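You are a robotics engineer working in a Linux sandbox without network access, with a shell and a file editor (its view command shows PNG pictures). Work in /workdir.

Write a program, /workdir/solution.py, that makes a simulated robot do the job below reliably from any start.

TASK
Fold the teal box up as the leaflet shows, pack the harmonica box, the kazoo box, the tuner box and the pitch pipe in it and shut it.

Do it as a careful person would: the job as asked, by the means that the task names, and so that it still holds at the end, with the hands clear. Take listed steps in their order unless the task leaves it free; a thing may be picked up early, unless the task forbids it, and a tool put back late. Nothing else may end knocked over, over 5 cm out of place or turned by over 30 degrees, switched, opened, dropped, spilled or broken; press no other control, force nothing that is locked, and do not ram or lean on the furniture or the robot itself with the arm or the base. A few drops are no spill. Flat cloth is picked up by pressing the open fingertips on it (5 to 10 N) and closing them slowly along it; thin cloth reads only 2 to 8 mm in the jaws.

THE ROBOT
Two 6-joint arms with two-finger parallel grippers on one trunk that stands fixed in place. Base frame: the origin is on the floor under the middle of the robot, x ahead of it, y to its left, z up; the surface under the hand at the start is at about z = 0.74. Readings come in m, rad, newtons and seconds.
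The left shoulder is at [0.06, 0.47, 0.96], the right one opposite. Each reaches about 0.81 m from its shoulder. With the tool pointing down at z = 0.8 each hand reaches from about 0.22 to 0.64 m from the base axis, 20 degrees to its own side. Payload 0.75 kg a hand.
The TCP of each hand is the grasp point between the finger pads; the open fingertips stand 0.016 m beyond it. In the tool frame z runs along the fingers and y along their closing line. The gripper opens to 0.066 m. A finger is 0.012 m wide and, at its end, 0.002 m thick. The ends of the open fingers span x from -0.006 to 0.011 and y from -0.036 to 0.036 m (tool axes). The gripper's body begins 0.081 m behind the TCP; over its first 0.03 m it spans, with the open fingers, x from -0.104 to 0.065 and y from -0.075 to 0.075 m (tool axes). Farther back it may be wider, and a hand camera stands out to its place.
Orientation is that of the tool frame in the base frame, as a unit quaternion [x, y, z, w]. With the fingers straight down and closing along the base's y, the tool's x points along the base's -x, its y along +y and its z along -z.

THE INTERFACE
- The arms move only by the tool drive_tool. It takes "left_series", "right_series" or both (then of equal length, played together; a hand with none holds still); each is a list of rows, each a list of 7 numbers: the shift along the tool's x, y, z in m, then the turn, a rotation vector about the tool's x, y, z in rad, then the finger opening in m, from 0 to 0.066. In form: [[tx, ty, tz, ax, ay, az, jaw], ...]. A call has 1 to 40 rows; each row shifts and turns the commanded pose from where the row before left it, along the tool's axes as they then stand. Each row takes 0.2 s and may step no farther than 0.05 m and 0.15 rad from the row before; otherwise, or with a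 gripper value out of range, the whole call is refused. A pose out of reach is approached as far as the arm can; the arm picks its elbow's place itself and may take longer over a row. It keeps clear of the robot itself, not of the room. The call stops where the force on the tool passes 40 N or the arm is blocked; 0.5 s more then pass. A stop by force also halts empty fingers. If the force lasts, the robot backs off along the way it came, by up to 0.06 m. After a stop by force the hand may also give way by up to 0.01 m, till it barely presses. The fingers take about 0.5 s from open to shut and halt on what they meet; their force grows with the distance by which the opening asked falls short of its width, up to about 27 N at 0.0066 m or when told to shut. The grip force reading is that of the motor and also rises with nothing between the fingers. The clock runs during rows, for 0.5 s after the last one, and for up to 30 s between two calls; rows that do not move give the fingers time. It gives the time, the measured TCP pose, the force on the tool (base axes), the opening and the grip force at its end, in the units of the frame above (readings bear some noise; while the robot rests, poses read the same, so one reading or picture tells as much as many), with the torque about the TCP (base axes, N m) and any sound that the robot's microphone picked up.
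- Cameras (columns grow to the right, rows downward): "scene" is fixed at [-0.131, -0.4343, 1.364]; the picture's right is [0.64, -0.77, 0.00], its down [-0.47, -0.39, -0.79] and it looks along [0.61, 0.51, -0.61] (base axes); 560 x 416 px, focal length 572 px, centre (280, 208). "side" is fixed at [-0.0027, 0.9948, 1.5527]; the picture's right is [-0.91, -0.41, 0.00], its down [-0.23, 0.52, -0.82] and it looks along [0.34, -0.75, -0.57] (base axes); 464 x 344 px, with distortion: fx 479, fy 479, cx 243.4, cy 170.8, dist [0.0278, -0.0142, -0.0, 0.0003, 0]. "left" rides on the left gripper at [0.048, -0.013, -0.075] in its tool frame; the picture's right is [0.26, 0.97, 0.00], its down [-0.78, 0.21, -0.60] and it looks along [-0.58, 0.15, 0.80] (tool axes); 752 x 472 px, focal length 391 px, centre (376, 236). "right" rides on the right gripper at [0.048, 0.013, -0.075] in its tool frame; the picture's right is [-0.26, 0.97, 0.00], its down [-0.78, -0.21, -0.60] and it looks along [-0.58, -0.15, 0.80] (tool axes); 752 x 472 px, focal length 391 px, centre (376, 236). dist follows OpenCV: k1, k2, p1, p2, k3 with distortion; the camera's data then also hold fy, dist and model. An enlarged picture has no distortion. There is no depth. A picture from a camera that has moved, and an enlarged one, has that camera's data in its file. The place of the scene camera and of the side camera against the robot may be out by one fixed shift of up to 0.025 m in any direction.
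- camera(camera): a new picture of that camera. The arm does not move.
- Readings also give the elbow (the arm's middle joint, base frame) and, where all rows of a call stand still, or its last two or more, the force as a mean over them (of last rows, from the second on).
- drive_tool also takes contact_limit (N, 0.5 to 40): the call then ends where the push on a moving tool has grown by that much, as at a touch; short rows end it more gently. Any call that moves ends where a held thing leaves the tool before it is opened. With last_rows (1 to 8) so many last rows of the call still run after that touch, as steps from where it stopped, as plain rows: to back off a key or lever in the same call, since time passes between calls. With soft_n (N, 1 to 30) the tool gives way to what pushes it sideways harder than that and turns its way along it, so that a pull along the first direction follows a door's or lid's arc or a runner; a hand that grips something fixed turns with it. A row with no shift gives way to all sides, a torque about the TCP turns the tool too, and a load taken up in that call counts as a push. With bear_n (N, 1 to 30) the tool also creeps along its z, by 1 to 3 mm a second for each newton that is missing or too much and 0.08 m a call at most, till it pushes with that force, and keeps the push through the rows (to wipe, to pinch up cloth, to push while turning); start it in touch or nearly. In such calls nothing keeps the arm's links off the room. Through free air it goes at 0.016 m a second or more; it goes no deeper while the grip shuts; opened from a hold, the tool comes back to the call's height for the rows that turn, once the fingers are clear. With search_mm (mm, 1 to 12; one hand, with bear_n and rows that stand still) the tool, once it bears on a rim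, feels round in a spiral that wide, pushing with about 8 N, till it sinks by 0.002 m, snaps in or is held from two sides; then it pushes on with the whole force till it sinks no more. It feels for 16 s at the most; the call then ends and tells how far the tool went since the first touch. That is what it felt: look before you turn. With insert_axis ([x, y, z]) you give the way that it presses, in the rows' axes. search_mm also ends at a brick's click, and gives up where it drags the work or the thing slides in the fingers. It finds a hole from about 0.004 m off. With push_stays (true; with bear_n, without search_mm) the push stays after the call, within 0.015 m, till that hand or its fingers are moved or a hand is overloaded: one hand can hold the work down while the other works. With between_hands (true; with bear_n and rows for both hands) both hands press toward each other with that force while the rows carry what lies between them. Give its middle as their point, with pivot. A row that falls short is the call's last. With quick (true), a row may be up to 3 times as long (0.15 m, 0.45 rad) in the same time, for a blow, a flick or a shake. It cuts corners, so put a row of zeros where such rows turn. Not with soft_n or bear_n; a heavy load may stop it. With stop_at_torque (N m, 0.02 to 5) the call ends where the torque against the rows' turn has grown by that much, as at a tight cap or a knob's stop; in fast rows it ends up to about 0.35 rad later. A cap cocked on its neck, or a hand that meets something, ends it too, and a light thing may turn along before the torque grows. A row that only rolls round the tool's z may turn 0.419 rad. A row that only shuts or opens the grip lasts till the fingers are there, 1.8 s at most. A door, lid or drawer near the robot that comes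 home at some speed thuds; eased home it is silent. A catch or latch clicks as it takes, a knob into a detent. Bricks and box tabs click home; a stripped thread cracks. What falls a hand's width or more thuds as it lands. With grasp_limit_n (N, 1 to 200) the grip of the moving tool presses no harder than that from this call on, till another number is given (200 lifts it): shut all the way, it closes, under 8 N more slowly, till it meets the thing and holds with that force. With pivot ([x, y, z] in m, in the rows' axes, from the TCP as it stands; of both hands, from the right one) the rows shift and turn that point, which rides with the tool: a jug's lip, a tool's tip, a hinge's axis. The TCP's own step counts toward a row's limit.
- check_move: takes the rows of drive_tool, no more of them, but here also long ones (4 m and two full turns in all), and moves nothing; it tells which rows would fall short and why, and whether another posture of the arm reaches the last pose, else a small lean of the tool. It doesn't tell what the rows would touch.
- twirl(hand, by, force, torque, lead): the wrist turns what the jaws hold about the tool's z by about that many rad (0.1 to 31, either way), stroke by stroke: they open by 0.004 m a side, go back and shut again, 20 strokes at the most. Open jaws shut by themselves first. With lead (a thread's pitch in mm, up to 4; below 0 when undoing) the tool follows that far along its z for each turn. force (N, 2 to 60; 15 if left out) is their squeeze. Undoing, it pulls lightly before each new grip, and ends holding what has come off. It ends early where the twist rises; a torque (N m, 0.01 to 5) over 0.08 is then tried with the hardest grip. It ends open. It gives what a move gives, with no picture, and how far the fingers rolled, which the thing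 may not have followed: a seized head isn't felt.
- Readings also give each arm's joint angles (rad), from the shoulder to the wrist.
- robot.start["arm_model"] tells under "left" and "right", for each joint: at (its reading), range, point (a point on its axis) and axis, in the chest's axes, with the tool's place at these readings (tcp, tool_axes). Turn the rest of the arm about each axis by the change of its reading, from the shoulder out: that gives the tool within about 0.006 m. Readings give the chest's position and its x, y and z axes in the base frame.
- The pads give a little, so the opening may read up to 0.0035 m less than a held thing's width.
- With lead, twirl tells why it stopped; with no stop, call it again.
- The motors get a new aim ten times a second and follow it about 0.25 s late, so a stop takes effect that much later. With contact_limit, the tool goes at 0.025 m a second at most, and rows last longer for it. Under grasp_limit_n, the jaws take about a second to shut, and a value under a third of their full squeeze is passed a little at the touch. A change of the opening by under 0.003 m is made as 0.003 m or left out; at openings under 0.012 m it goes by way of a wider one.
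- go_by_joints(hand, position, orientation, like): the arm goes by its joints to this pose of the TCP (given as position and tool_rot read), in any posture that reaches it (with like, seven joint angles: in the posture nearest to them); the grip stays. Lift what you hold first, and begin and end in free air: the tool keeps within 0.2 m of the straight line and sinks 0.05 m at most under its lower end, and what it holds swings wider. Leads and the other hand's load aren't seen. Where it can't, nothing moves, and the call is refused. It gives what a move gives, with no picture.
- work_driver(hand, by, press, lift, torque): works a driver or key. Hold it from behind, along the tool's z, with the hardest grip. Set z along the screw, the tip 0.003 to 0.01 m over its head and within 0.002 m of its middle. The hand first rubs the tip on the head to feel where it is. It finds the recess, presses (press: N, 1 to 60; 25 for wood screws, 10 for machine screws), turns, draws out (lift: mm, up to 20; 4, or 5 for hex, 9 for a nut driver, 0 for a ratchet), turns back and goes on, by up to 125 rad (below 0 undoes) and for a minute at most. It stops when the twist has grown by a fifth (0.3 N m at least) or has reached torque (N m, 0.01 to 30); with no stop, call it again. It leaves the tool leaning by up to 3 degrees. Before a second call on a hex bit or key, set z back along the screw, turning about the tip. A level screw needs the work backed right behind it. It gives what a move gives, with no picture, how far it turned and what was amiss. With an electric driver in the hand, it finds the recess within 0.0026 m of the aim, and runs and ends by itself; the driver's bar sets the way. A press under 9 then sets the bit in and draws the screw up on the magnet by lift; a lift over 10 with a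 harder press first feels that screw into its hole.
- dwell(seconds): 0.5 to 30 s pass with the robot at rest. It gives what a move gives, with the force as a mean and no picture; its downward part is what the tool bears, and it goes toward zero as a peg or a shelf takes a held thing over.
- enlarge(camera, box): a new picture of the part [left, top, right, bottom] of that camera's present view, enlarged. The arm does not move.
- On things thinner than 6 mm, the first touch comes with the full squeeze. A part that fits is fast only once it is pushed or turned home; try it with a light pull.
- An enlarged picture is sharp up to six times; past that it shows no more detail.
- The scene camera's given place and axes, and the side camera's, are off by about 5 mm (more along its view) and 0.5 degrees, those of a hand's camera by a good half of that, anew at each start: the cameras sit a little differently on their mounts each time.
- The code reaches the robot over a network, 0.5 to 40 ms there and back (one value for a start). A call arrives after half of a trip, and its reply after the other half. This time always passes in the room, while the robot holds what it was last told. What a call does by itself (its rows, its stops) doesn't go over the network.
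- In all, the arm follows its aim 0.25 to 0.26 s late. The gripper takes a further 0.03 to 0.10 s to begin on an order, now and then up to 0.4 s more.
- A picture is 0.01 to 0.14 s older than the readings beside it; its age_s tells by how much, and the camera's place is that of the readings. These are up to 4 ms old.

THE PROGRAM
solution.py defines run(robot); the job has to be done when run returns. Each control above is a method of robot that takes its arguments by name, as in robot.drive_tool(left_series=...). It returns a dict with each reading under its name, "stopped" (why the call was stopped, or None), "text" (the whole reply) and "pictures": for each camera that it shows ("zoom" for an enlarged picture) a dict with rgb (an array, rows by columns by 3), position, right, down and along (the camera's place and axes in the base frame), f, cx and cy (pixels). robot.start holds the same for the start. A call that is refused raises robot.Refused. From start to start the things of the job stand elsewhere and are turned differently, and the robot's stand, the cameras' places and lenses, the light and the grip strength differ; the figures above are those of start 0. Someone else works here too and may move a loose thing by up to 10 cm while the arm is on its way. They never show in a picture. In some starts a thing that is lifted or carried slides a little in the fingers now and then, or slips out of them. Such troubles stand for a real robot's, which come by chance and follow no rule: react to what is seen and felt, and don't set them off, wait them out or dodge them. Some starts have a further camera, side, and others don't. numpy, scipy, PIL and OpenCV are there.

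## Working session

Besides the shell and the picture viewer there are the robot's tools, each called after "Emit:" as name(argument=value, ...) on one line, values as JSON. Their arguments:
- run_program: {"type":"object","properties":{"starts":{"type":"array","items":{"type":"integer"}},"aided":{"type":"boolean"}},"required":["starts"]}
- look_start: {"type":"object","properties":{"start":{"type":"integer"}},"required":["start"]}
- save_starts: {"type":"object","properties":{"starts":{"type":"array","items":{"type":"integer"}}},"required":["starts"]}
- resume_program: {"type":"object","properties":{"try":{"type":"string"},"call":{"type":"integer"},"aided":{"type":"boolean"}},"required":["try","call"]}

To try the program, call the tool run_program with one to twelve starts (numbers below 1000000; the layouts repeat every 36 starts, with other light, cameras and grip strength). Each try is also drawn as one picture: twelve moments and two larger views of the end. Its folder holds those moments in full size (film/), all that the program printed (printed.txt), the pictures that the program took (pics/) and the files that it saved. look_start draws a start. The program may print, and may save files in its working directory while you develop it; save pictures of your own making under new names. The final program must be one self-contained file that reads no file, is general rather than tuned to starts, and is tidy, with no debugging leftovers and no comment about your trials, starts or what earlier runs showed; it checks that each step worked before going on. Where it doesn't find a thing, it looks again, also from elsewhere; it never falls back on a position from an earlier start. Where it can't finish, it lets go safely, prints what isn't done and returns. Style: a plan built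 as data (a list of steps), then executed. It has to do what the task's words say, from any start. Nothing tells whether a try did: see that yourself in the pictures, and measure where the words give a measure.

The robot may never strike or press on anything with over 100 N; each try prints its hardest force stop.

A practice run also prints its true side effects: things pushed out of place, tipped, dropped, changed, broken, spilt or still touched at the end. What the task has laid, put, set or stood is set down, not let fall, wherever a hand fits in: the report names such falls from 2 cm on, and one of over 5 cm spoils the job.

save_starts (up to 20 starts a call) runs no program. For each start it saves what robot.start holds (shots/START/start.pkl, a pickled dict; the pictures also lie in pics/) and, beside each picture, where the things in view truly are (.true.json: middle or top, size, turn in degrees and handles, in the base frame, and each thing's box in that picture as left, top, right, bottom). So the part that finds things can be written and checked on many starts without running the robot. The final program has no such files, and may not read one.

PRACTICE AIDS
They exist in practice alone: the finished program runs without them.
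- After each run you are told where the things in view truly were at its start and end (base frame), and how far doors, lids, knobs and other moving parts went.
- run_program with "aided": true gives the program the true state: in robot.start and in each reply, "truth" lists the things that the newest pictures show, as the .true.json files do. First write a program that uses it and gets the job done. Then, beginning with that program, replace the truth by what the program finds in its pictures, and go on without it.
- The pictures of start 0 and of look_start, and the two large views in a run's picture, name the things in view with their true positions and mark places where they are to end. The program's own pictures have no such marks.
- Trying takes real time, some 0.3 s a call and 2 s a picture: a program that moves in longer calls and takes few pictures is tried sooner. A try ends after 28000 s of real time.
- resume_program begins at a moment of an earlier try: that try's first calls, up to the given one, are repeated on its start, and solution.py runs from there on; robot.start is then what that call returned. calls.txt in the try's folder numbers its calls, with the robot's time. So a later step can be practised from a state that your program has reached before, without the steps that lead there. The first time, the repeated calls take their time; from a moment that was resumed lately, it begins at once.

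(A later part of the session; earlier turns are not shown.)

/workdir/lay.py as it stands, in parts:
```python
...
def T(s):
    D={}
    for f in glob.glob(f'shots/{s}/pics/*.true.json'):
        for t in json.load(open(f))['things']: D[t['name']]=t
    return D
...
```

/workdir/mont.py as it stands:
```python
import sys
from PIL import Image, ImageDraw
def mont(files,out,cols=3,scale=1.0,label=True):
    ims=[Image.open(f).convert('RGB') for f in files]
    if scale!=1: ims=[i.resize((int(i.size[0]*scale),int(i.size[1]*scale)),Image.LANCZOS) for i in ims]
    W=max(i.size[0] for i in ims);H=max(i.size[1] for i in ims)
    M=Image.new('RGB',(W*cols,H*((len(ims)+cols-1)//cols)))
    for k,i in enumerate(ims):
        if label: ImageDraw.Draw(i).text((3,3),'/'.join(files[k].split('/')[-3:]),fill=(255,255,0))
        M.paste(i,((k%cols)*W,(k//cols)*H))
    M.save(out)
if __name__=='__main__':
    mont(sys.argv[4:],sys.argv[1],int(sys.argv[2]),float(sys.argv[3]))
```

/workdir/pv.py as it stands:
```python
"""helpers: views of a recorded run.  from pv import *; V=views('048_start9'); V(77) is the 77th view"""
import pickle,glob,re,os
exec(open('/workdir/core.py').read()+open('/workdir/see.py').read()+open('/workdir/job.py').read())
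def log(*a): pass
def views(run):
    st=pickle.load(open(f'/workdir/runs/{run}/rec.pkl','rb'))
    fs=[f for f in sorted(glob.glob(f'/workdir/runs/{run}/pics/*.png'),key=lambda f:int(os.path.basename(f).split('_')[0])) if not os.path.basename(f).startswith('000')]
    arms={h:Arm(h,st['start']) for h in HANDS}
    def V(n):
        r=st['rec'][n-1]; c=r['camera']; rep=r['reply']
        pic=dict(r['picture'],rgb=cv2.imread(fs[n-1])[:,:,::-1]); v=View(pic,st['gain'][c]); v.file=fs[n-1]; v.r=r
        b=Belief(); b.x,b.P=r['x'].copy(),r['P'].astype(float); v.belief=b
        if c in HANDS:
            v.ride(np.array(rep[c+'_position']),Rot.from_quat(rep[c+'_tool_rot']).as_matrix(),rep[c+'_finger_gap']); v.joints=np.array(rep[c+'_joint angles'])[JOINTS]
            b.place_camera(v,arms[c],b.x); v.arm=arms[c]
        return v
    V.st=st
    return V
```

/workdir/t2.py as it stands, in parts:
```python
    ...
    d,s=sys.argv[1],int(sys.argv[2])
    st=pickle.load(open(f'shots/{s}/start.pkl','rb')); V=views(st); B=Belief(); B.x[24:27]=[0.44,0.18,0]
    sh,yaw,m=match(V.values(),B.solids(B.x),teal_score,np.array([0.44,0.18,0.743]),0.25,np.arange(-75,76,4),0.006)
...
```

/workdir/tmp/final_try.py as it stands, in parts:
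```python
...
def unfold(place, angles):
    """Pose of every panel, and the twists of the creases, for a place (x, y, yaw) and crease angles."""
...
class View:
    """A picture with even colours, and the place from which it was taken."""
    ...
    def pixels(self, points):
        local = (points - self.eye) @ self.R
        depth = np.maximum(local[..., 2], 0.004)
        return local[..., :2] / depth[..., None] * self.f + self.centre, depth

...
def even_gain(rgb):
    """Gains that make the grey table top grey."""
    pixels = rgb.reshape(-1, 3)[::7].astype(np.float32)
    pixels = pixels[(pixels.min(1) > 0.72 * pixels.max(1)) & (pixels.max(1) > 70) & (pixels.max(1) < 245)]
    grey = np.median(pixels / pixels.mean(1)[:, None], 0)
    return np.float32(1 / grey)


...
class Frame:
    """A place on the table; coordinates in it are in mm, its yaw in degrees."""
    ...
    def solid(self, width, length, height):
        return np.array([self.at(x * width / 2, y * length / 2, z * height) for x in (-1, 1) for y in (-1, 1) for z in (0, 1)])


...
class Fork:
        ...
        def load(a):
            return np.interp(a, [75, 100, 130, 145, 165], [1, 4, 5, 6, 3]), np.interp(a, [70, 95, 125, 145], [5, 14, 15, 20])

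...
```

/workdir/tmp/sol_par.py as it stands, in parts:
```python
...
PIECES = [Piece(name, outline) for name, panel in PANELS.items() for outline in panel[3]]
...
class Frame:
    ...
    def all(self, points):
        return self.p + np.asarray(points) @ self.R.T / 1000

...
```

```bash
cd /workdir; cd runs/059_start75/pics; python3 ../../../mont.py /workdir/tmp/m.png 2 0.8 1396_left.png 1431_left.png 1409_right.png 1465_left.png; cd /workdir; python3 - <<'E'
from pv import *
V=views('059_start75')
for n in (95,96):
    r=V(n).r['reply']
    for t in r['truth']:
        if 'tuner box' == t['name'] or t['name'] in('teal box','kazoo box','harmonica box'): print(n,t)
    print({k:r[k] for k in r if k.startswith('right')})
E
```

```text
95 {'name': 'teal box', 'centre': [0.357, 0.089, 0.741], 'size': [0.193, 0.153, 0.003], 'yaw': -19.0, 'tilt': 0, 'foot_top_z': [0.74, 0.743]}
95 {'name': 'harmonica box', 'centre': [0.408, 0.074, 0.754], 'size': [0.108, 0.034, 0.023], 'yaw': -109.0, 'tilt': 0, 'foot_top_z': [0.743, 0.766]}
95 {'name': 'kazoo box', 'centre': [0.363, 0.089, 0.754], 'size': [0.1, 0.03, 0.022], 'yaw': -108.0, 'tilt': 0, 'foot_top_z': [0.743, 0.765]}
95 {'name': 'tuner box', 'centre': [0.432, -0.149, 0.759], 'size': [0.062, 0.044, 0.022], 'yaw': -90.0, 'tilt': 0, 'foot_top_z': [0.748, 0.77]}
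{'right_position': [0.433, -0.2036, 0.8629], 'right_tool_rot': [0.724, -0.682, 0.078, 0.068], 'right_ft_force': [12.9, 10.0, -3.6], 'right_mean force': [13.29, 10.83, -3.16], 'right_ft_torque': [-0.18, 0.32, -0.11], 'right_finger_gap': 0.066, 'right_grip_force': 0.0, 'right_joint angles': [0.695, 0.552, 0.0, 1.452, -0.18, 1.26, -0.871], 'right_elbow': [0.2201, -0.3369, 1.1839]}
96 {'name': 'teal box', 'centre': [0.343, 0.216, 0.741], 'size': [0.193, 0.153, 0.003], 'yaw': -20.0, 'tilt': 0, 'foot_top_z': [0.74, 0.743]}
96 {'name': 'harmonica box', 'centre': [0.394, 0.201, 0.754], 'size': [0.108, 0.034, 0.023], 'yaw': -109.0, 'tilt': 0, 'foot_top_z': [0.743, 0.766]}
96 {'name': 'kazoo box', 'centre': [0.35, 0.216, 0.754], 'size': [0.1, 0.03, 0.022], 'yaw': -109.0, 'tilt': 0, 'foot_top_z': [0.743, 0.765]}
96 {'name': 'tuner box', 'centre': [0.319, 0.119, 0.79], 'size': [0.062, 0.044, 0.022], 'yaw': -108.0, 'tilt': 71, 'foot_top_z': [0.758, 0.823]}
{'right_position': [0.3194, 0.1101, 0.8305], 'right_tool_rot': [-0.561, 0.812, 0.087, 0.134], 'right_ft_force': [-6.9, -17.7, 1.2], 'right_mean force': [-7.74, -17.27, 1.61], 'right_ft_torque': [-0.11, 0.14, -0.01], 'right_finger_gap': 0.0422, 'right_grip_force': 32.8, 'right_joint angles': [1.147, 0.956, 0.0, 0.831, 0.014, 1.035, -0.066], 'right_elbow': [0.175, -0.215, 1.084]}
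```

View /workdir/tmp/m.png

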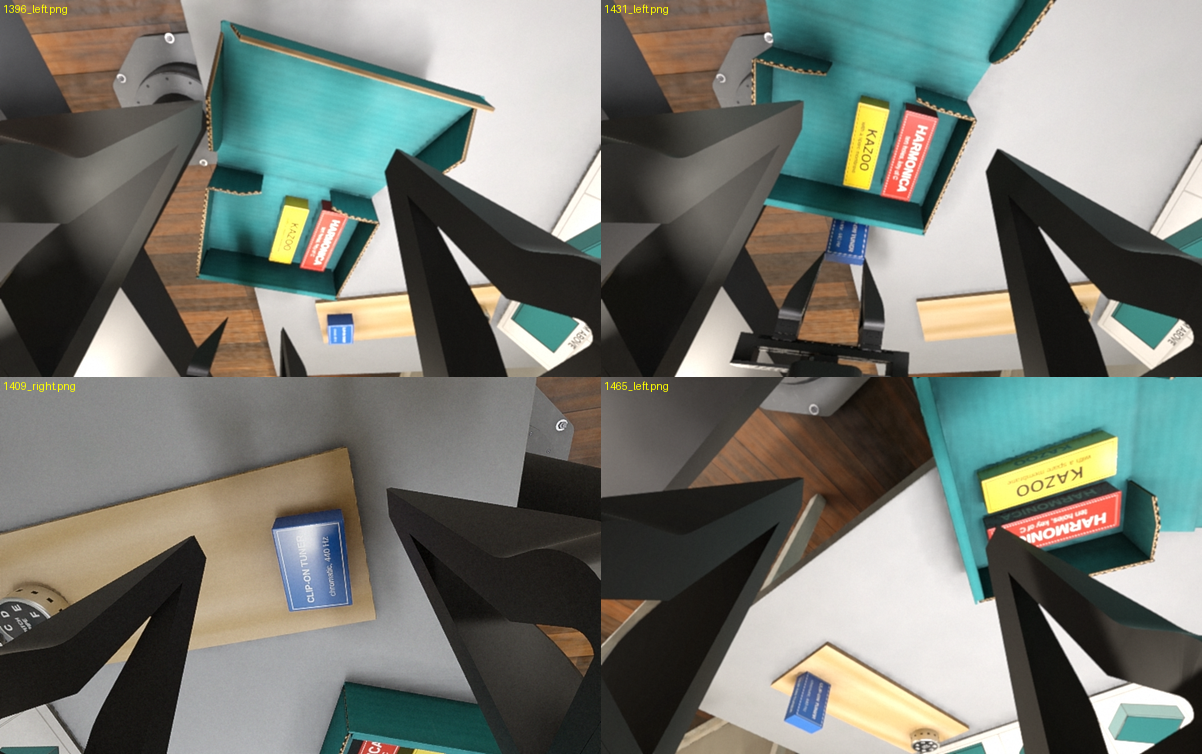

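```bash
cd /workdir; cat > t_held.py <<'E'
import pickle,glob,numpy as np
from scipy.spatial.transform import Rotation as Rot
G=('harmonica box','kazoo box','tuner box','pitch pipe')
for f in sorted(glob.glob('runs/05[1-9]_*/rec.pkl')):
    st=pickle.load(open(f,'rb')); o=[]
    for n,r in enumerate(st['rec']):
        rep=r['reply']
        if r['camera']=='left' and 0.015<rep['right_finger_gap']<0.055 and rep['right_grip_force']>15 and rep['clock']>700:
            p=np.array(rep['right_position']); R=Rot.from_quat(rep['right_tool_rot']).as_matrix()
            ts=[t for t in rep['truth'] if t['name'] in G]
            if not ts: continue
            t=min(ts,key=lambda t:np.linalg.norm(np.array(t['centre'])-p))
            d=1000*R.T@(np.array(t['centre'])-p)
            o.append('%s[%d,%d,%d t%d lean%d lo%d]'%(t['name'][0],*d,t['tilt'],np.degrees(np.arccos(-R[2,2])),1000*(t['foot_top_z'][0]-0.74)))
    print(f.split('/')[1][:3],f.split('/')[1][9:],*o)
E
python3 t_held.py
```

```text
051 11 h[-7,2,15 t3 lean17 lo57] k[-3,1,15 t3 lean17 lo57] t[-17,1,18 t1 lean20 lo68] p[-1,1,16 t3 lean8 lo58]
051 15 h[-5,-3,15 t3 lean18 lo57] k[-4,-2,10 t3 lean15 lo58] t[-15,-3,15 t4 lean18 lo57] p[0,-4,6 t4 lean6 lo59]
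051 19 h[-13,3,14 t4 lean18 lo56] k[-9,4,15 t3 lean15 lo58] t[-21,5,18 t4 lean18 lo57] p[-6,4,13 t1 lean7 lo66]
051 36 h[-9,0,14 t4 lean19 lo54] k[-5,1,11 t3 lean15 lo56] t[-17,1,16 t4 lean19 lo56] p[-4,2,12 t3 lean6 lo58]
051 39 h[-9,2,10 t4 lean18 lo58] k[-4,1,12 t1 lean25 lo64] t[-20,4,12 t3 lean18 lo63] p[-1,3,10 t4 lean6 lo59]
051 41 h[-4,1,-6 t21 lean19 lo57] h[-11,1,-4 t20 lean25 lo60] k[-9,0,14 t0 lean23 lo61] t[-19,0,19 t4 lean22 lo56] p[-3,1,11 t0 lean17 lo64]
051 42 h[-6,0,12 t3 lean20 lo57] k[-8,-1,10 t3 lean17 lo62] t[-18,-1,15 t3 lean20 lo59] p[-2,-1,7 t1 lean9 lo71]
051 44 h[-5,0,16 t4 lean21 lo56] k[-4,0,14 t3 lean17 lo57] t[-15,1,21 t2 lean20 lo54] p[2,0,14 t3 lean9 lo59]
051 45 h[-3,0,21 t3 lean22 lo55] k[-1,-1,22 t3 lean19 lo55] t[5,-4,46 t47 lean21 lo10] t[-13,0,23 t3 lean22 lo57] p[0,-3,19 t3 lean10 lo58]
051 48
051 53 h[-14,0,13 t4 lean30 lo54] k[-5,0,12 t3 lean31 lo55] t[-14,0,16 t3 lean31 lo55] p[-2,1,14 t4 lean16 lo52]
051 7 h[-3,0,17 t3 lean19 lo56] k[-1,-2,18 t3 lean16 lo55] t[-13,-1,22 t3 lean19 lo59] p[2,-3,17 t3 lean10 lo57]
054 10
054 14 h[-9,2,16 t3 lean20 lo72] k[-10,3,14 t4 lean17 lo74] t[-19,4,19 t3 lean19 lo71] p[-4,2,15 t4 lean7 lo73]
054 16 h[-9,3,17 t3 lean20 lo72] k[-3,2,15 t4 lean17 lo72] t[-17,3,21 t4 lean20 lo72] p[-5,3,12 t0 lean17 lo80]
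054 18
054 2 h[-7,-1,9 t3 lean18 lo70] k[-5,-1,8 t3 lean15 lo73] t[-17,-1,15 t3 lean19 lo72] p[1,1,10 t4 lean8 lo77]
054 37 h[-11,0,12 t4 lean18 lo71] k[-6,0,14 t3 lean16 lo72] t[-17,0,17 t3 lean19 lo74] p[-3,1,11 t4 lean7 lo75]
054 40
054 48 h[4,-11,14 t3 lean40 lo71] k[3,-12,13 t3 lean37 lo70] t[-1,-15,23 t3 lean40 lo70] p[10,-12,11 t3 lean25 lo69]
054 49
054 51 h[-4,-2,13 t3 lean21 lo72] k[0,-3,12 t3 lean18 lo72] t[-12,-3,16 t3 lean21 lo72] p[3,-3,15 t4 lean9 lo70]
054 53
054 77 h[-6,0,16 t3 lean19 lo71] k[-7,1,15 t4 lean16 lo72] t[-17,1,20 t3 lean19 lo72] p[0,2,16 t0 lean14 lo78]
056 40
057 40
058 10 h[-13,3,5 t3 lean16 lo71] k[-14,4,6 t3 lean13 lo72] t[-23,4,8 t3 lean17 lo74] p[-8,7,6 t4 lean5 lo72]
058 18 h[-11,1,12 t3 lean22 lo71] k[-8,1,12 t1 lean19 lo72] t[-21,2,17 t0 lean22 lo74] p[-5,2,10 t1 lean11 lo87]
058 38 h[-8,-2,11 t4 lean18 lo72] k[-1,0,9 t3 lean16 lo73] t[-15,-1,13 t3 lean19 lo72] p[2,1,7 t4 lean7 lo75]
058 43 h[-1,0,21 t3 lean22 lo71] k[0,-1,19 t3 lean19 lo72] t[-10,0,22 t3 lean21 lo72] p[4,-2,21 t3 lean10 lo70]
058 46 h[-14,2,5 t3 lean15 lo70] k[-14,4,6 t3 lean13 lo70] t[-24,4,10 t3 lean17 lo75] p[-6,7,8 t4 lean5 lo73]
058 47 h[-5,1,19 t1 lean20 lo72] k[-7,1,17 t4 lean17 lo71] t[-20,1,18 t1 lean20 lo81] p[0,1,16 t3 lean8 lo72]
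058 49 h[-8,1,19 t4 lean24 lo74] k[-2,0,15 t4 lean21 lo73] t[-12,3,19 t3 lean24 lo81] p[-1,0,12 t4 lean11 lo73]
058 50 h[-7,3,18 t4 lean20 lo73] k[-8,3,16 t4 lean17 lo72]
058 52 h[-8,3,16 t4 lean20 lo72] k[-6,2,15 t4 lean17 lo73] t[-18,3,19 t3 lean20 lo73] p[-2,3,15 t0 lean17 lo78]
058 53 h[-7,0,16 t3 lean31 lo70] k[-6,0,13 t3 lean28 lo71] t[-16,0,21 t3 lean32 lo72] p[-3,1,11 t4 lean17 lo76]
058 54 h[-10,2,11 t3 lean19 lo71] k[-9,2,9 t1 lean16 lo76] t[-19,2,14 t4 lean19 lo72] p[-6,2,6 t0 lean10 lo79]
058 55 h[-10,3,16 t4 lean18 lo71] k[-8,4,16 t3 lean15 lo72] t[-19,5,19 t3 lean18 lo72] p[-10,4,20 t2 lean7 lo83]
059 20 h[-12,5,8 t3 lean17 lo71] k[-8,6,8 t3 lean14 lo72] t[-19,6,10 t4 lean18 lo76] p[0,7,8 t4 lean3 lo75]
059 21 h[-6,-2,21 t3 lean22 lo72] k[-3,-2,18 t4 lean19 lo73] t[-14,-1,24 t4 lean25 lo74] p[2,-4,18 t3 lean10 lo73]
059 22 h[0,-6,13 t4 lean21 lo71] k[0,-6,9 t3 lean18 lo72] t[-10,-8,17 t4 lean24 lo72] p[9,-6,11 t4 lean10 lo77]
059 23 h[-9,3,17 t3 lean23 lo72] k[-8,3,11 t3 lean20 lo78] t[-18,4,20 t3 lean22 lo72] p[-2,2,14 t4 lean8 lo73]
059 24
059 25
059 75 h[-9,2,6 t3 lean18 lo74] k[-10,2,9 t1 lean22 lo80] t[5,3,40 t71 lean18 lo18] t[-9,2,-13 t89 lean18 lo76] p[-5,3,5 t4 lean13 lo78]
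059 76 h[-4,-3,10 t3 lean21 lo72] k[-5,-3,8 t3 lean18 lo75] t[-16,-5,13 t4 lean21 lo76] p[2,-3,6 t1 lean13 lo81]
059 81 h[-2,-1,20 t3 lean19 lo69] k[-2,-2,19 t3 lean19 lo69] t[-14,0,24 t3 lean21 lo69] p[1,-5,17 t4 lean8 lo72]
059 84 h[3,-12,15 t3 lean40 lo70] k[6,-12,13 t3 lean37 lo71] t[0,-13,23 t3 lean40 lo72] p[12,-11,13 t4 lean23 lo70]
059 86 h[-10,3,17 t3 lean20 lo72] k[-9,3,15 t4 lean17 lo75] t[-18,3,20 t3 lean19 lo73] p[-6,3,17 t0 lean14 lo79]
059 91 h[-12,4,17 t3 lean18 lo70] k[-8,4,14 t3 lean15 lo72] t[-21,5,21 t4 lean18 lo72] p[-6,4,20 t0 lean6 lo78]
```

```bash
cd /workdir; sed -n '/== 5/,$p' runs/059_start25/log.txt | cut -c1-200 | head -60; grep "board at" runs/059_start25/log.txt; python3 - <<'E'
from pv import *
V=views('059_start25')
for n in range(33,41):
    v=V(n); r=v.r['reply']; t={x['name']:x for x in r.get('truth',[])}
    print(n,v.file,round(r['clock']),r['right_position'],r['left_position'],t.get('teal box',{}).get('centre'),t.get('teal box',{}).get('yaw'))
E
awk '$2>450 && $2<475' runs/059_start25/calls.txt | grep -v check_move | tr '\n' ';'; ls runs/059_start25/film
```

```text
226 == 5 raise the right side box 412,112,8 LS=82 LF=-8 LB=-8 
    place [0.393 0.155] 0 cost 125 slack [18]
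228 look25 l 129/148 | LS=81~0.2 sd0.9 err 1,0,-0 
242 look26 l 139/153 box 391,153,0 | LS=81~0.3 sd1.3 err 1,-1,-0 
246 look27 l 100/100 | RS=0~0.3 sd0.9 err 1,-1,-0 
    touch z 1.2 press 17 F 24 u 0.2 gap 58.2 of 58.3 grip 8
269   fold 38 RS=40 gap 55.2 of 56.1
276 look28 l 119/119 RS=15 | RS=15~1.3 sd0.9 err -0,-0,-0 
    touch z 1.3 press 18 F 26 u 0.2 gap 59.9 of 61.0 grip 5
294   fold 67 RS=70 gap 51.0 of 52.9
301 look29 l 126/126 RS=28 | RS=28~1.2 sd1.1 err -1,0,-0 
    touch z 1.1 press 16 F 25 u -0.3 gap 57.1 of 57.5 grip 8
   STOP stopped in row 11 (left hand): the held thing left the tool; the commanded pose is now the measured one
320   fold 84 RS=92 gap 39.8 of 45.7
   STOP stopped in row 1 (left hand): the held thing left the tool; the commanded pose is now the measured one
329 look30 l 98/98 box 386,156,0 RS=41 | RS=42~0.7 sd1.1 err -0,-0,-0 
    touch z 1.1 press 16 F 25 u -0.3 gap 55.9 of 61.5 grip 2
339   fold 125 RS=134 gap 19.3 of 23.0
346 look31 l 88/88 RS=68 | RS=69~0.6 sd1.4 err 0,-0,-1 
360   laid 152 box 378,160,-1 RS=146 RF=-18 RB=-19 
370 look32 l 90/90 box 382,158,-1 RS=84 RF=-9 RB=-9 | RS=84~0.4 sd1.0 err -0,0,0 
370 == 6 turn the left front ear in box 382,158,-1 LS=81 RS=84 LF=-8 RF=-9 LB=-8 RB=-9 
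    place [0.355 0.175] 0 cost 156 slack [16]
374 look33 l 130/150 | LS=81~0.3 sd0.9 err 0,0,0 
387 look34 l 119/135 box 353,175,-1 | LS=80~0.3 sd1.2 err -0,-1,1 
390 look35 l 156/162 | LF=-8~0.3 LS=80~0.2 sd0.8 err 0,-1,1 
404   bears right z 5.3 push 10 F [ 6. 10. 11.]
425   swung tilt1 FW=-3 LF=147 gap 2.0
444 look36 l 162/164 FW=0 LF=77 | LF=78~0.6 LS=81~0.4 sd0.8 err 1,-1,-0 
448 == 7 turn the right front ear in box 353,174,-1 LS=82 RS=84 LF=77 RF=-9 LB=-8 RB=-9 
    place [0.355 0.175] 0 cost 155 slack [16]
452 look37 l 106/108 | LS=82~0.3 sd0.7 err 1,-1,-0 
457 look38 l 100/103 | RF=-9~0.4 RS=84~0.5 sd0.7 err 1,-1,-0 
469   bears box 254,181,50 tilt58 right z 0.0 push 10 F [0. 3. 4.]
   SOUND heard: thud
491   swung box 398,300,76 tilt14 gap 0.0
511 look39 l BAD 0/96 tilt14 | RF=79~12.0 RS=84~1.5 sd3.1 err -44,-127,-77 
516 look40 l BAD 0/128 tilt14 | RF=79~12.0 RS=84~11.5 sd3.1 err -44,-127,-77 
522 look41 l BAD 0/126 tilt14 | RF=79~12.0 RS=84~11.5 sd3.1 err -44,-127,-77 
spot box [-0.15  -0.084  0.   ] 28 -0.127
532 look45 l BAD 0/129 tilt14 | RF=79~12.0 RS=84~11.5 sd3.1 err -44,-127,-77 
532 TROUBLE tilt14 swing_ear:1230 | inspect:856 Failed('cannot make out the right front ear and right side')
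543 look46 l BAD 1/195 tilt14 |  sd8.6 err -44,-127,-77 
549 look47 l BAD 3/312 tilt14 |  sd8.6 err -44,-127,-77 
557 look48 l BAD 2/229 tilt14 |  sd8.3 err -44,-127,-77 
spot box [-0.15 -0.15  0.  ] 40 -0.159
565 look52 l BAD 3/254 tilt14 |  sd3.4 err -44,-127,-77 
565 TROUBLE tilt14 inspect:856 Failed('cannot make out the box')
575 look53 l BAD 3/196 tilt14 |  sd10.9 err -44,-127,-77 
581 look54 l BAD 3/322 tilt14 |  sd11.7 err -44,-127,-77 
589 look55 l BAD 3/230 tilt14 |  sd8.6 err -44,-127,-77 
spot box [-0.15 -0.15  0.  ] 40 -0.159
597 look59 l BAD 5/249 tilt14 |  sd3.9 err -44,-127,-77 
597 TROUBLE tilt14 inspect:856 Failed('cannot make out the box')
607 look60 l BAD 2/193 tilt14 |  sd13.0 err -44,-127,-77 
613 look61 l BAD 3/315 tilt14 |  sd14.2 err -44,-127,-77 
621 look62 l BAD 0/223 tilt14 |  sd14.2 err -44,-127,-77 
spot box [-0.15 -0.15  0.  ] 40 -0.158
631 look66 l BAD 3/251 tilt14 |  sd4.3 err -44,-127,-77 
631 TROUBLE tilt14 inspect:856 Failed('cannot make out the box')
board at [ 0.536 -0.265] -10 err [-1. -2.] 0.0
33 /workdir/runs/059_start25/pics/436_left.png 374 [0.308, -0.2768, 0.9579] [0.2836, 0.2371, 0.8569] [0.382, 0.158, 0.742] -1.0
34 /workdir/runs/059_start25/pics/456_left.png 387 [0.308, -0.2768, 0.9579] [0.2525, 0.2496, 0.8586] [0.353, 0.175, 0.742] -1.0
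35 /workdir/runs/059_start25/pics/461_left.png 390 [0.308, -0.2768, 0.9579] [0.2127, 0.1429, 0.8557] [0.353, 0.175, 0.742] -1.0
36 /workdir/runs/059_start25/pics/513_left.png 444 [0.3074, -0.2787, 0.9527] [0.216, 0.1428, 0.852] [0.353, 0.174, 0.742] -1.0
37 /workdir/runs/059_start25/pics/519_left.png 452 [0.3068, -0.2793, 0.9527] [0.2569, 0.2502, 0.8545] [0.353, 0.174, 0.742] -1.0
38 /workdir/runs/059_start25/pics/523_left.png 457 [0.3067, -0.2795, 0.9528] [0.3841, 0.1388, 0.8517] [0.353, 0.174, 0.742] -1.0
39 /workdir/runs/059_start25/pics/571_left.png 511 [0.305, -0.279, 0.9489] [0.3852, 0.1407, 0.8576] [0.398, 0.3, 0.057] 76.0
40 /workdir/runs/059_start25/pics/576_left.png 516 [0.3048, -0.2792, 0.949] [0.321, 0.1105, 0.9183] [0.398, 0.3, 0.057] 76.0
476 451.4 s drive_tool;477 452.4 s dwell;478 452.5 s camera;480 455.9 s drive_tool;481 456.9 s dwell;482 457.0 s camera;484 460.9 s drive_tool;486 464.5 s drive_tool;488 465.7 s drive_tool;490 466.4 s drive_tool;492 467.2 s drive_tool;494 468.6 s drive_tool;496 469.4 s drive_tool;498 474.6 s drive_tool;00_0s.png
01_40s.png
02_62s.png
03_94s.png
04_146s.png
05_185s.png
06_254s.png
07_316s.png
08_434s.png
09_561s.png
10_593s.png
11_637s.png
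```

Emit:
save_starts(starts=[20,21,22,23,24,25])

```text
shots/20: start.pkl, pics/000_scene.true.json, pics/000_right.true.json, pics/000_left.true.json, pics/000_side.true.json
shots/21: start.pkl, pics/000_scene.true.json, pics/000_right.true.json, pics/000_left.true.json, pics/000_side.true.json
shots/22: start.pkl, pics/000_scene.true.json, pics/000_right.true.json, pics/000_left.true.json, pics/000_side.true.json
shots/23: start.pkl, pics/000_scene.true.json, pics/000_right.true.json, pics/000_left.true.json, pics/000_side.true.json
shots/24: start.pkl, pics/000_scene.true.json, pics/000_right.true.json, pics/000_left.true.json, pics/000_side.true.json
shots/25: start.pkl, pics/000_scene.true.json, pics/000_right.true.json, pics/000_left.true.json, pics/000_side.true.json
```

```bash
cd /workdir; cd runs/059_start25; python3 ../../mont.py /workdir/tmp/m.png 2 0.9 film/08_434s.png pics/523_left.png pics/519_left.png film/07_316s.png; cd /workdir; cat shots/25/pics/000_scene.true.json | python3 -c "
import json,sys
for t in json.load(sys.stdin): print(t if 'teal box ' not in t['name'] else '')" | grep . | cut -c1-220
```

```text
Traceback (most recent call last):
  File "<string>", line 3, in <module>
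    for t in json.load(sys.stdin): print(t if 'teal box ' not in t['name'] else '')
                                                                 ~^^^^^^^^
TypeError: string indices must be integers, not 'str'
```

View /workdir/tmp/m.png

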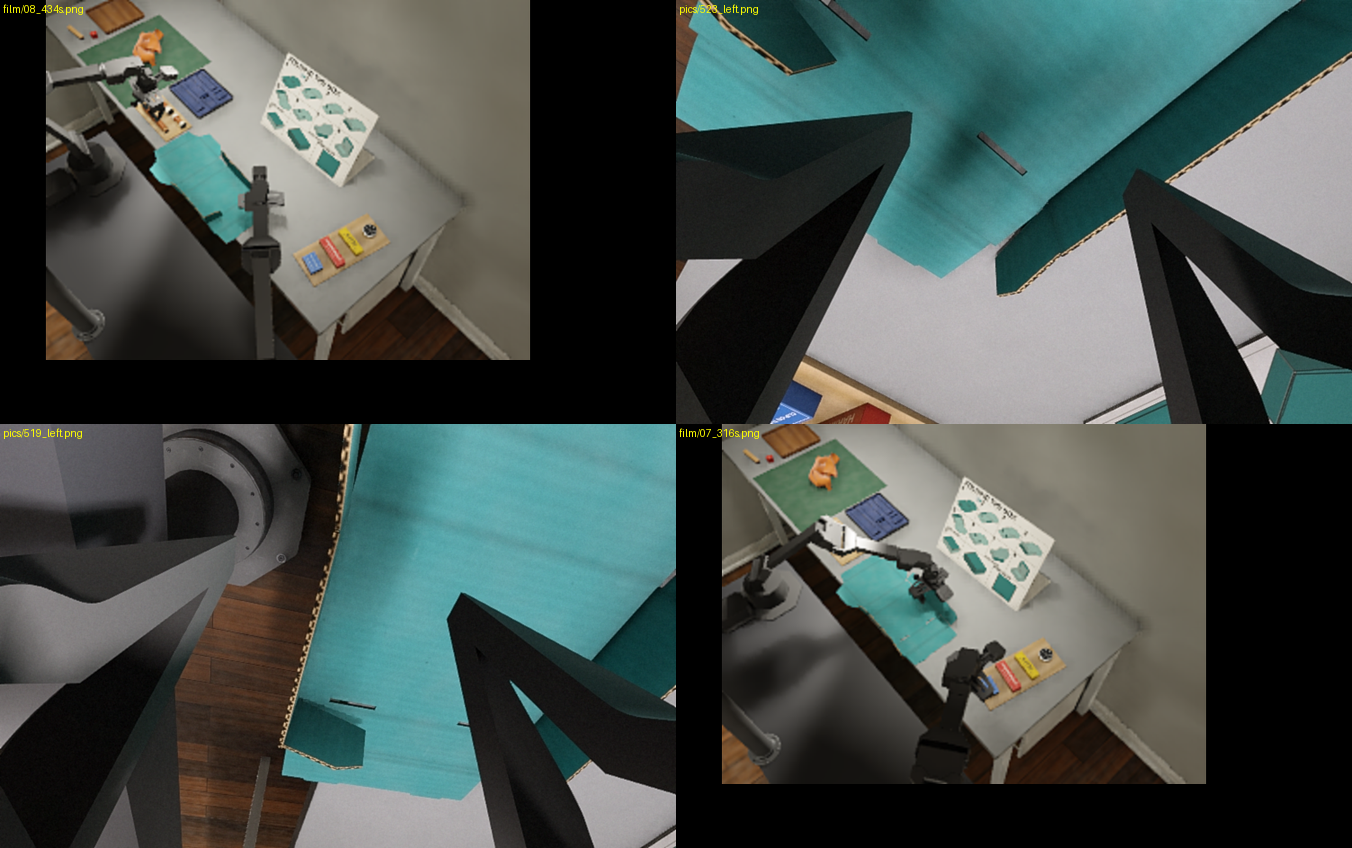

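```bash
cd /workdir; python3 - <<'E'
import json
d=json.load(open('shots/25/pics/000_scene.true.json'))
print(d.keys() if isinstance(d,dict) else type(d))
for k,v in d.items():
    if isinstance(v,list):
        for t in v:
            if isinstance(t,dict) and not t['name'].startswith('teal box '): print({a:t[a] for a in t if a in('name','centre','size','yaw')})
    else: print(k,str(v)[:200])
E
ls shots; cat lsim.py | grep -n -i "table" | head
```

```text
dict_keys(['time_s', 'things'])
time_s 0.0
{'name': 'teal box', 'centre': [0.462, 0.084, 0.741], 'size': [0.193, 0.153, 0.003], 'yaw': 10.0}
{'name': 'harmonica box', 'centre': [0.497, -0.256, 0.759], 'size': [0.108, 0.034, 0.023], 'yaw': -101.0}
{'name': 'kazoo box', 'centre': [0.569, -0.268, 0.759], 'size': [0.1, 0.03, 0.022], 'yaw': -98.0}
{'name': 'tuner box', 'centre': [0.423, -0.244, 0.759], 'size': [0.062, 0.044, 0.022], 'yaw': -104.0}
{'name': 'pitch pipe', 'centre': [0.645, -0.281, 0.757], 'size': [0.048, 0.048, 0.019], 'yaw': -100.0}
{'name': 'goods board', 'centre': [0.537, -0.263, 0.744], 'size': [0.13, 0.3, 0.008], 'yaw': -100.0}
0
1
10
11
12
13
14
15
16
17
18
19
2
20
21
22
23
24
25
3
4
40
5
6
7
8
9
69:<worldbody><geom name="table" type="plane" size="2 2 1" pos="0 0 0.74" friction="{CFG['mut']}" priority="1" contype="1" conaffinity="7"/>{W}</worldbody><equality>{EQ}</equality><actuator>{ACT}</actuator></mujoco>'''
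122:            k='table' if 'table' in a+b and 'f1' not in a+b and 'f-1' not in a+b else SH.get(a,a)+'/'+SH.get(b,b)
```

```bash
cd /workdir; cat > t_edge.py <<'E'
from pv import *
import json
tiles=[]
for s in range(26):
    st=pickle.load(open(f'shots/{s}/start.pkl','rb'))
    T={t['name']:t for f in glob.glob(f'shots/{s}/pics/*.true.json') for t in json.load(open(f))['things']}
    v=View(st['pictures']['scene'],even_gain(st['pictures']['scene']['rgb']))
    xs=np.arange(0.12,0.46,0.002); ys=np.arange(0.55,-0.35,-0.0045)
    P=np.array([[x,y,0.74] for y in ys for x in xs])
    u=v.pixels(P)[0].reshape(len(ys),len(xs),2).astype(np.float32)
    im=cv2.remap(np.ascontiguousarray(st['pictures']['scene']['rgb'][:,:,::-1]),u[...,0],u[...,1],cv2.INTER_LINEAR)
    b=T['teal box']; B=Frame(b['centre'],b['yaw']); poses=unfold(np.zeros(3),np.zeros(14))[0]
    fp=1000*np.vstack([p.points[::6]@poses[p.panel][0].T+poses[p.panel][1] for p in PIECES])
    e1=B.all(fp)[:,0].min(); g=T.get('goods board'); e2=Frame(g['centre'],g['yaw']+90).solid(300,130,8)[:,0].min() if g else 9
    for x in (0.2,0.25,0.3): im[:8,int((x-0.12)/0.002)]=(255,255,255); im[-8:,int((x-0.12)/0.002)]=(255,255,255)
    im[::4,int((min(e1,e2)-0.12)/0.002)]=(0,0,255)
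    cv2.putText(im,'%d %d'%(s,1000*min(e1,e2)),(2,22),0,0.5,(0,255,255),1); tiles.append(im)
    print(s,round(e1,3),round(e2,3),b['centre'][:2],b['yaw'],g and g['centre'][:2])
while len(tiles)%9: tiles.append(0*im)
cv2.imwrite('tmp/m.png',np.vstack([np.hstack(tiles[i:i+9]) for i in range(0,len(tiles),9)]))
E
python3 t_edge.py
```

```text
0 0.229 0.271 [0.39, 0.088] -11.0 [0.426, -0.17]
1 0.212 0.31 [0.447, 0.097] 31.0 [0.473, -0.205]
2 0.197 0.269 [0.399, 0.106] 19.0 [0.423, -0.188]
3 0.289 0.392 [0.475, 0.16] -37.0 [0.547, -0.139]
4 0.218 0.324 [0.423, 0.163] 20.0 [0.485, -0.146]
5 0.369 0.28 [0.521, 0.236] 5.0 [0.441, -0.112]
6 0.25 0.273 [0.417, 0.189] 9.0 [0.423, -0.091]
7 0.222 0.254 [0.395, 0.158] -20.0 [0.417, -0.154]
8 0.234 0.222 [0.405, 0.213] -18.0 [0.377, -0.164]
9 0.203 0.273 [0.377, 0.074] -21.0 [0.432, -0.188]
10 0.193 0.226 [0.354, 0.142] -11.0 [0.389, -0.162]
11 0.196 0.263 [0.447, 0.222] 38.0 [0.425, -0.125]
12 0.222 0.39 [0.378, 0.239] -8.0 [0.463, -0.099]
13 0.273 0.298 [0.501, 0.277] 28.0 [0.46, -0.066]
14 0.289 0.271 [0.47, 0.192] -30.0 [0.433, -0.111]
15 0.213 0.281 [0.377, 0.128] 8.0 [0.432, -0.176]
16 0.156 0.278 [0.358, 0.197] 19.0 [0.439, -0.094]
17 0.224 0.259 [0.37, 0.276] -1.0 [0.422, -0.066]
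18 0.142 0.271 [0.377, 0.196] 31.0 [0.424, -0.096]
19 0.271 0.276 [0.418, 0.203] 2.0 [0.432, -0.102]
20 0.247 9 [0.4, 0.172] -6.0 None
21 0.32 0.309 [0.471, 0.172] -5.0 [0.465, -0.181]
22 0.254 0.259 [0.433, 0.165] -27.0 [0.417, -0.12]
23 0.365 9 [0.51, 0.172] 0.0 None
24 0.189 9 [0.366, 0.084] -24.0 None
25 0.291 0.378 [0.462, 0.084] 10.0 [0.537, -0.263]
```

View /workdir/tmp/m.png

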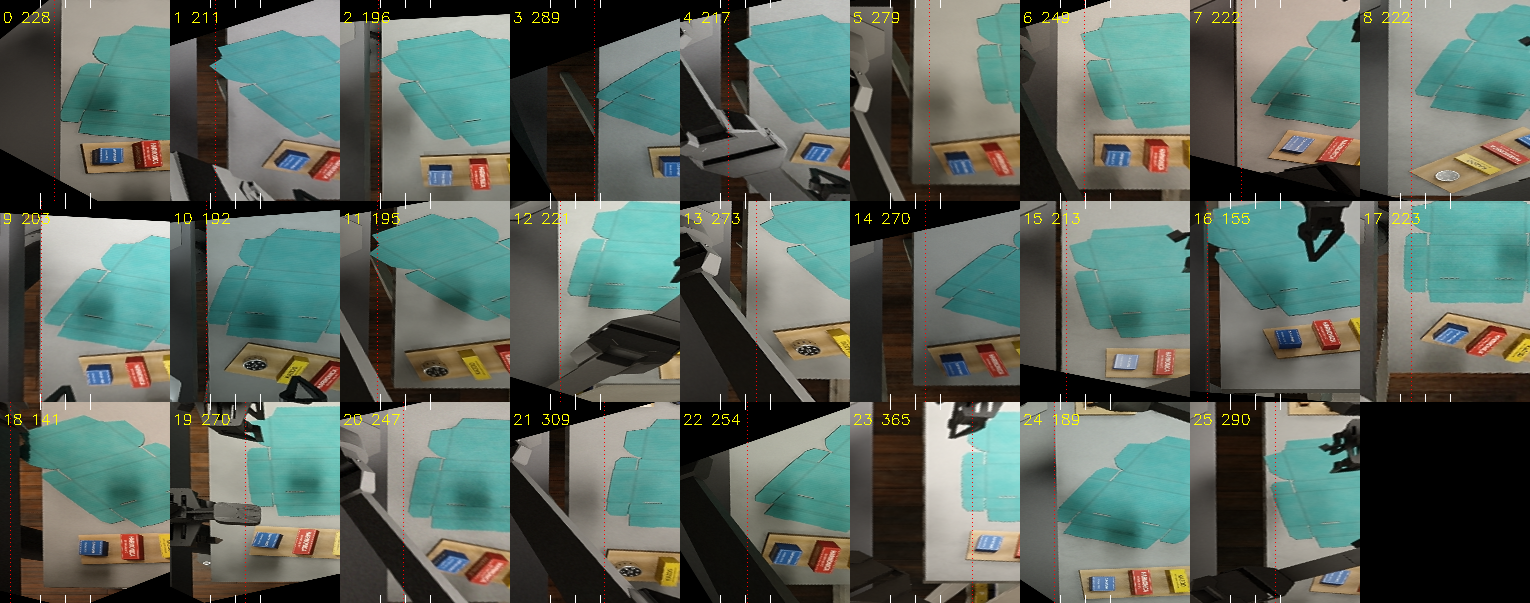

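```bash
cd /workdir; for d in runs/058_* runs/059_*; do echo -n "$(basename $d | sed 's/.*start//') $(grep 'board at' $d/log.txt | sed 's/board at //; s/err.*//') :"; awk '/== /{s=$3} /place \[/{ if(s!=l && (s==6||s==9||s==11||s==16)) {gsub(/    place |cost |slack /,""); printf " |%s %s",s,$0}; l=s}' $d/log.txt; echo; done; sed -n '/== 17/,/== 18/p' runs/051_start41/log.txt | cut -c1-150
```

```text
10 [ 0.4   -0.161] -22  : |6 [0.375 0.195] 0 4 [16] |9 [0.375 0.195] 0 0 [60, 58] |11 [0.43 0.12] 4 0 [60, 21] |16 [0.36 0.09] -20 0 [55, 53, 59, 108]
18 [ 0.424 -0.098] 2  : |6 [0.375 0.195] 0 4 [15] |9 [0.375 0.195] 0 0 [59, 58] |11 [0.43 0.12] 4 0 [60, 21] |16 [0.36 0.09] -20 0 [55, 53, 59, 108]
38 [ 0.43  -0.185] 4  : |6 [0.375 0.195] 0 9 [15] |9 [0.375 0.195] 0 5 [59, 58] |11 [0.43 0.12] 4 0 [60, 21] |16 [0.36 0.09] -20 0 [54, 53, 59, 108]
43 [ 0.418 -0.161] -18  : |6 [0.375 0.195] 0 4 [15] |9 [0.375 0.195] 0 0 [59, 58] |11 [0.43 0.12] 4 0 [60, 21] |16 [0.36 0.09] -20 0 [55, 53, 59, 108]
46 [ 0.4   -0.158] -22  : |6 [0.375 0.195] 0 4 [16] |9 [0.375 0.195] 0 0 [59, 58] |11 [0.43 0.12] 4 0 [60, 21] |16 [0.36 0.09] -20 0 [54, 53, 59, 108]
47 [ 0.427 -0.122] 16  : |6 [0.375 0.195] 0 4 [15] |9 [0.375 0.195] 0 0 [60, 58] |11 [0.43 0.12] 4 0 [60, 21] |16 [0.36 0.09] -20 0 [55, 53, 59, 109]
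49 [ 0.46  -0.065] 18  : |6 [0.375 0.195] 0 4 [15] |9 [0.375 0.195] 0 0 [59, 58] |11 [0.43 0.12] 4 0 [60, 21] |16 [0.35 0.11] -20 22 [41, 43, 45, 95]
50 [ 0.43 -0.11] 16  : |6 [0.375 0.195] 0 4 [16] |9 [0.375 0.195] 0 0 [59, 58] |11 [0.43 0.12] 4 0 [60, 21] |16 [0.36 0.09] -20 0 [55, 53, 59, 108]
52 [ 0.439 -0.095] 14  : |6 [0.375 0.195] 0 4 [16] |9 [0.375 0.195] 0 0 [59, 58] |11 [0.43 0.12] 4 0 [60, 22] |16 [0.36 0.09] -20 0 [55, 53, 59, 108]
53 [ 0.424 -0.065] -24  : |6 [0.375 0.245] 0 50 [48] |9 [0.355 0.245] 0 55 [22, 106] |11 [0.44 0.14] 4 22 [39, 22] |16 [0.36  0.135] -20 49 [15, 17, 18, 69]
54 [ 0.424 -0.095] 2  : |6 [0.375 0.195] 0 4 [16] |9 [0.375 0.195] 0 0 [60, 58] |11 [0.43 0.12] 4 0 [60, 22] |16 [0.36 0.09] -20 0 [55, 53, 59, 109]
55 [ 0.436 -0.101] -6  : |6 [0.375 0.195] 0 4 [16] |9 [0.375 0.195] 0 0 [59, 58] |11 [0.43 0.12] 4 0 [60, 22] |16 [0.36 0.09] -20 0 [55, 53, 59, 108]
20 [ 0.434 -0.154] -22  : |6 [0.375 0.195] 0 4 [15] |9 [0.375 0.195] 0 0 [60, 58] |11 [0.43 0.12] 4 0 [60, 21] |16 [0.36 0.09] -20 0 [55, 53, 59, 109]
21 [ 0.464 -0.187] -6  : |6 [0.365 0.19 ] 0 11 [19] |9 [0.375 0.19 ] 0 5 [64, 55] |11 [0.43 0.12] 4 0 [60, 21] |16 [0.37 0.09] -20 10 [51, 47, 55, 104]
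22 [ 0.41  -0.118] -8  : |6 [0.375 0.195] 0 4 [16] |9 [0.375 0.195] 0 0 [59, 58] |11 [0.43 0.12] 4 0 [60, 22] |16 [0.36 0.09] -20 0 [55, 53, 59, 108]
23 [ 0.527 -0.127] -4  : |6 [0.395 0.22 ] 0 34 [17] |9 [0.395 0.195] 0 20 [51, 44] |11 [0.43 0.12] 4 0 [60, 21] |16 [0.38 0.09] -20 20 [46, 42, 50, 99]
24 [ 0.398 -0.262] 6  : |6 [0.335 0.155] 0 139 [16]
25 [ 0.536 -0.265] -10  : |6 [0.355 0.175] 0 156 [16]
75 [ 0.554 -0.136] 6  : |6 [0.375 0.195] 0 4 [15] |9 [0.375 0.195] 0 0 [60, 58] |11 [0.43 0.12] 4 0 [60, 21] |16 [0.36 0.09] -20 0 [55, 53, 59, 109]
76 [ 0.482 -0.151] -14  : |6 [0.375 0.195] 0 4 [16] |9 [0.375 0.195] 0 0 [59, 59] |11 [0.43 0.12] 4 0 [60, 22] |16 [0.36 0.09] -20 0 [54, 53, 59, 108]
81 [ 0.428 -0.196] 10  : |6 [0.365 0.185] 0 23 [16] |9 [0.375 0.18 ] 0 15 [72, 48] |11 [0.43 0.12] 4 0 [60, 22] |16 [0.36 0.09] -20 0 [55, 53, 59, 108]
84 [ 0.458 -0.103] -88  : |6 [0.375 0.24 ] 0 45 [45] |9 [0.375 0.24 ] 0 45 [20, 88] |11 [0.43 0.14] 4 20 [46, 31] |16 [0.33 0.18] -15 343 [-10, -10, -9, 41]
86 [ 0.431 -0.109] 16  : |6 [0.375 0.195] 0 4 [16] |9 [0.375 0.195] 0 0 [59, 59] |11 [0.43 0.12] 4 0 [60, 22] |16 [0.36 0.09] -20 0 [54, 53, 59, 108]
91 [ 0.437 -0.103] -6  : |6 [0.375 0.195] 0 4 [16] |9 [0.375 0.195] 0 0 [59, 58] |11 [0.43 0.12] 4 0 [60, 21] |16 [0.36 0.09] -20 0 [55, 53, 59, 108]
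1213 == 17 pack the harmonica box box 359,90,-20 LS=90 RS=90 FW=89 BW=30 LF=90 RF=90 LB=88 RB=89 WT=92 IW=88 FL=55 LW=91 RW=93 
    place [0.36 0.09] -20 cost 0 slack [55, 53, 59, 108]
1219 look79 l 263/277 |  sd0.7 err 1,-0,0 
   spot81 harmonica box cell 4 merit 0.90 err [4. 1.] 5 z 0.759 tilt 0
   spot81 harmonica box cell 4 merit 1.05 err [4. 1.] 5 z 0.759 tilt 0
   spot81 harmonica box cell 4 merit 0.73 err [4. 1.] 5 z 0.759 tilt 0
   spot82 harmonica box cell 4 merit 0.87 err [0. 1.] -1 z 0.759 tilt 0
   spot82 harmonica box cell 1 merit 0.82 err [ 2. -0.] 0 z 0.759 tilt 0
1237   gripped tilt 17 gap 33.2 grip 23
   STOP stopped in row 8 (right hand): the held thing left the tool; the commanded pose is now the measured one
   spot83 harmonica box cell 4 merit 0.64 err [7. 6.] -4 z 0.783 tilt 28
   spot83 harmonica box cell 1 merit 0.69 err [5. 5.] -2 z 0.783 tilt 28
   spot84 harmonica box cell 4 merit 0.70 err [13.  5.] -8 z 0.783 tilt 28
   spot84 harmonica box cell 1 merit 0.73 err [12.  4.] -8 z 0.783 tilt 28
1252   gripped box 357,111,-17 tilt 17 gap 29.7 grip 23
1256 look85 l BAD 46/242 |  sd1.3 err 3,-21,-3 
1263 TROUBLE pack:1754 Failed('the box is not where it was')
1280 look86 l 192/198 |  sd0.8 err 2,-1,0 
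    place [0.36 0.09] -20 cost 0 slack [55, 53, 59, 108]
1288 look87 l 297/309 |  sd0.7 err 2,-1,0 
   spot88 harmonica box cell 4 merit 0.87 err [7. 1.] -5 z 0.781 tilt 25
   spot88 harmonica box cell 1 merit 0.90 err [10.  1.] -6 z 0.781 tilt 25
   spot89 harmonica box cell 4 merit 0.91 err [13.  5.] -6 z 0.781 tilt 25
   spot89 harmonica box cell 1 merit 0.90 err [12.  2.] -6 z 0.781 tilt 25
   spot90 harmonica box cell 4 merit 0.91 err [9. 1.] -6 z 0.781 tilt 25
   spot90 harmonica box cell 1 merit 0.90 err [10.  2.] -4 z 0.781 tilt 25
   spot91 harmonica box cell 4 merit 0.90 err [8. 2.] -3 z 0.781 tilt 25
   spot91 harmonica box cell 1 merit 0.89 err [7. 3.] -2 z 0.781 tilt 25
   spot92 harmonica box cell 4 merit 0.89 err [11.  7.] -1 z 0.781 tilt 25
   spot92 harmonica box cell 1 merit 0.89 err [9. 4.] -1 z 0.781 tilt 25
   spot93 harmonica box cell 4 merit 0.91 err [9. 4.] -1 z 0.781 tilt 25
   spot93 harmonica box cell 1 merit 0.89 err [7. 4.] 0 z 0.781 tilt 25
1346 TROUBLE box 360,112,-16 pack:1759 Failed('the harmonica box does not get into the box')
1363 look94 l 205/208 |  sd0.8 err 0,-2,1 
    place [0.36 0.09] -20 cost 0 slack [55, 53, 59, 108]
1371 look95 l 260/271 |  sd0.7 err 0,-2,1 
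   spot96 harmonica box cell 4 merit 0.94 err [11.  4.] -7 z 0.781 tilt 25
   spot96 harmonica box cell 1 merit 0.91 err [10.  3.] -5 z 0.781 tilt 25
   spot97 harmonica box cell 4 merit 0.95 err [10.  3.] -5 z 0.781 tilt 25
   spot97 harmonica box cell 1 merit 0.91 err [10.  2.] -5 z 0.781 tilt 25
1392   gripped tilt 23 gap 31.6 grip 23
1396 look98 l 239/257 |  sd0.9 err 1,-2,1 
   spot99 harmonica box cell 4 merit 0.84 err [4. 5.] -3 z 0.754 tilt 0
   spot99 harmonica box cell 1 merit 0.76 err [4. 2.] 0 z 0.754 tilt 0
1406 == 18 pack the kazoo box box 364,108,-14 LS=89 RS=89 FW=89 BW=29 LF=90 RF=90 LB=88 RB=88 WT=91 IW=88 FL=55 LW=91 RW=93 
```

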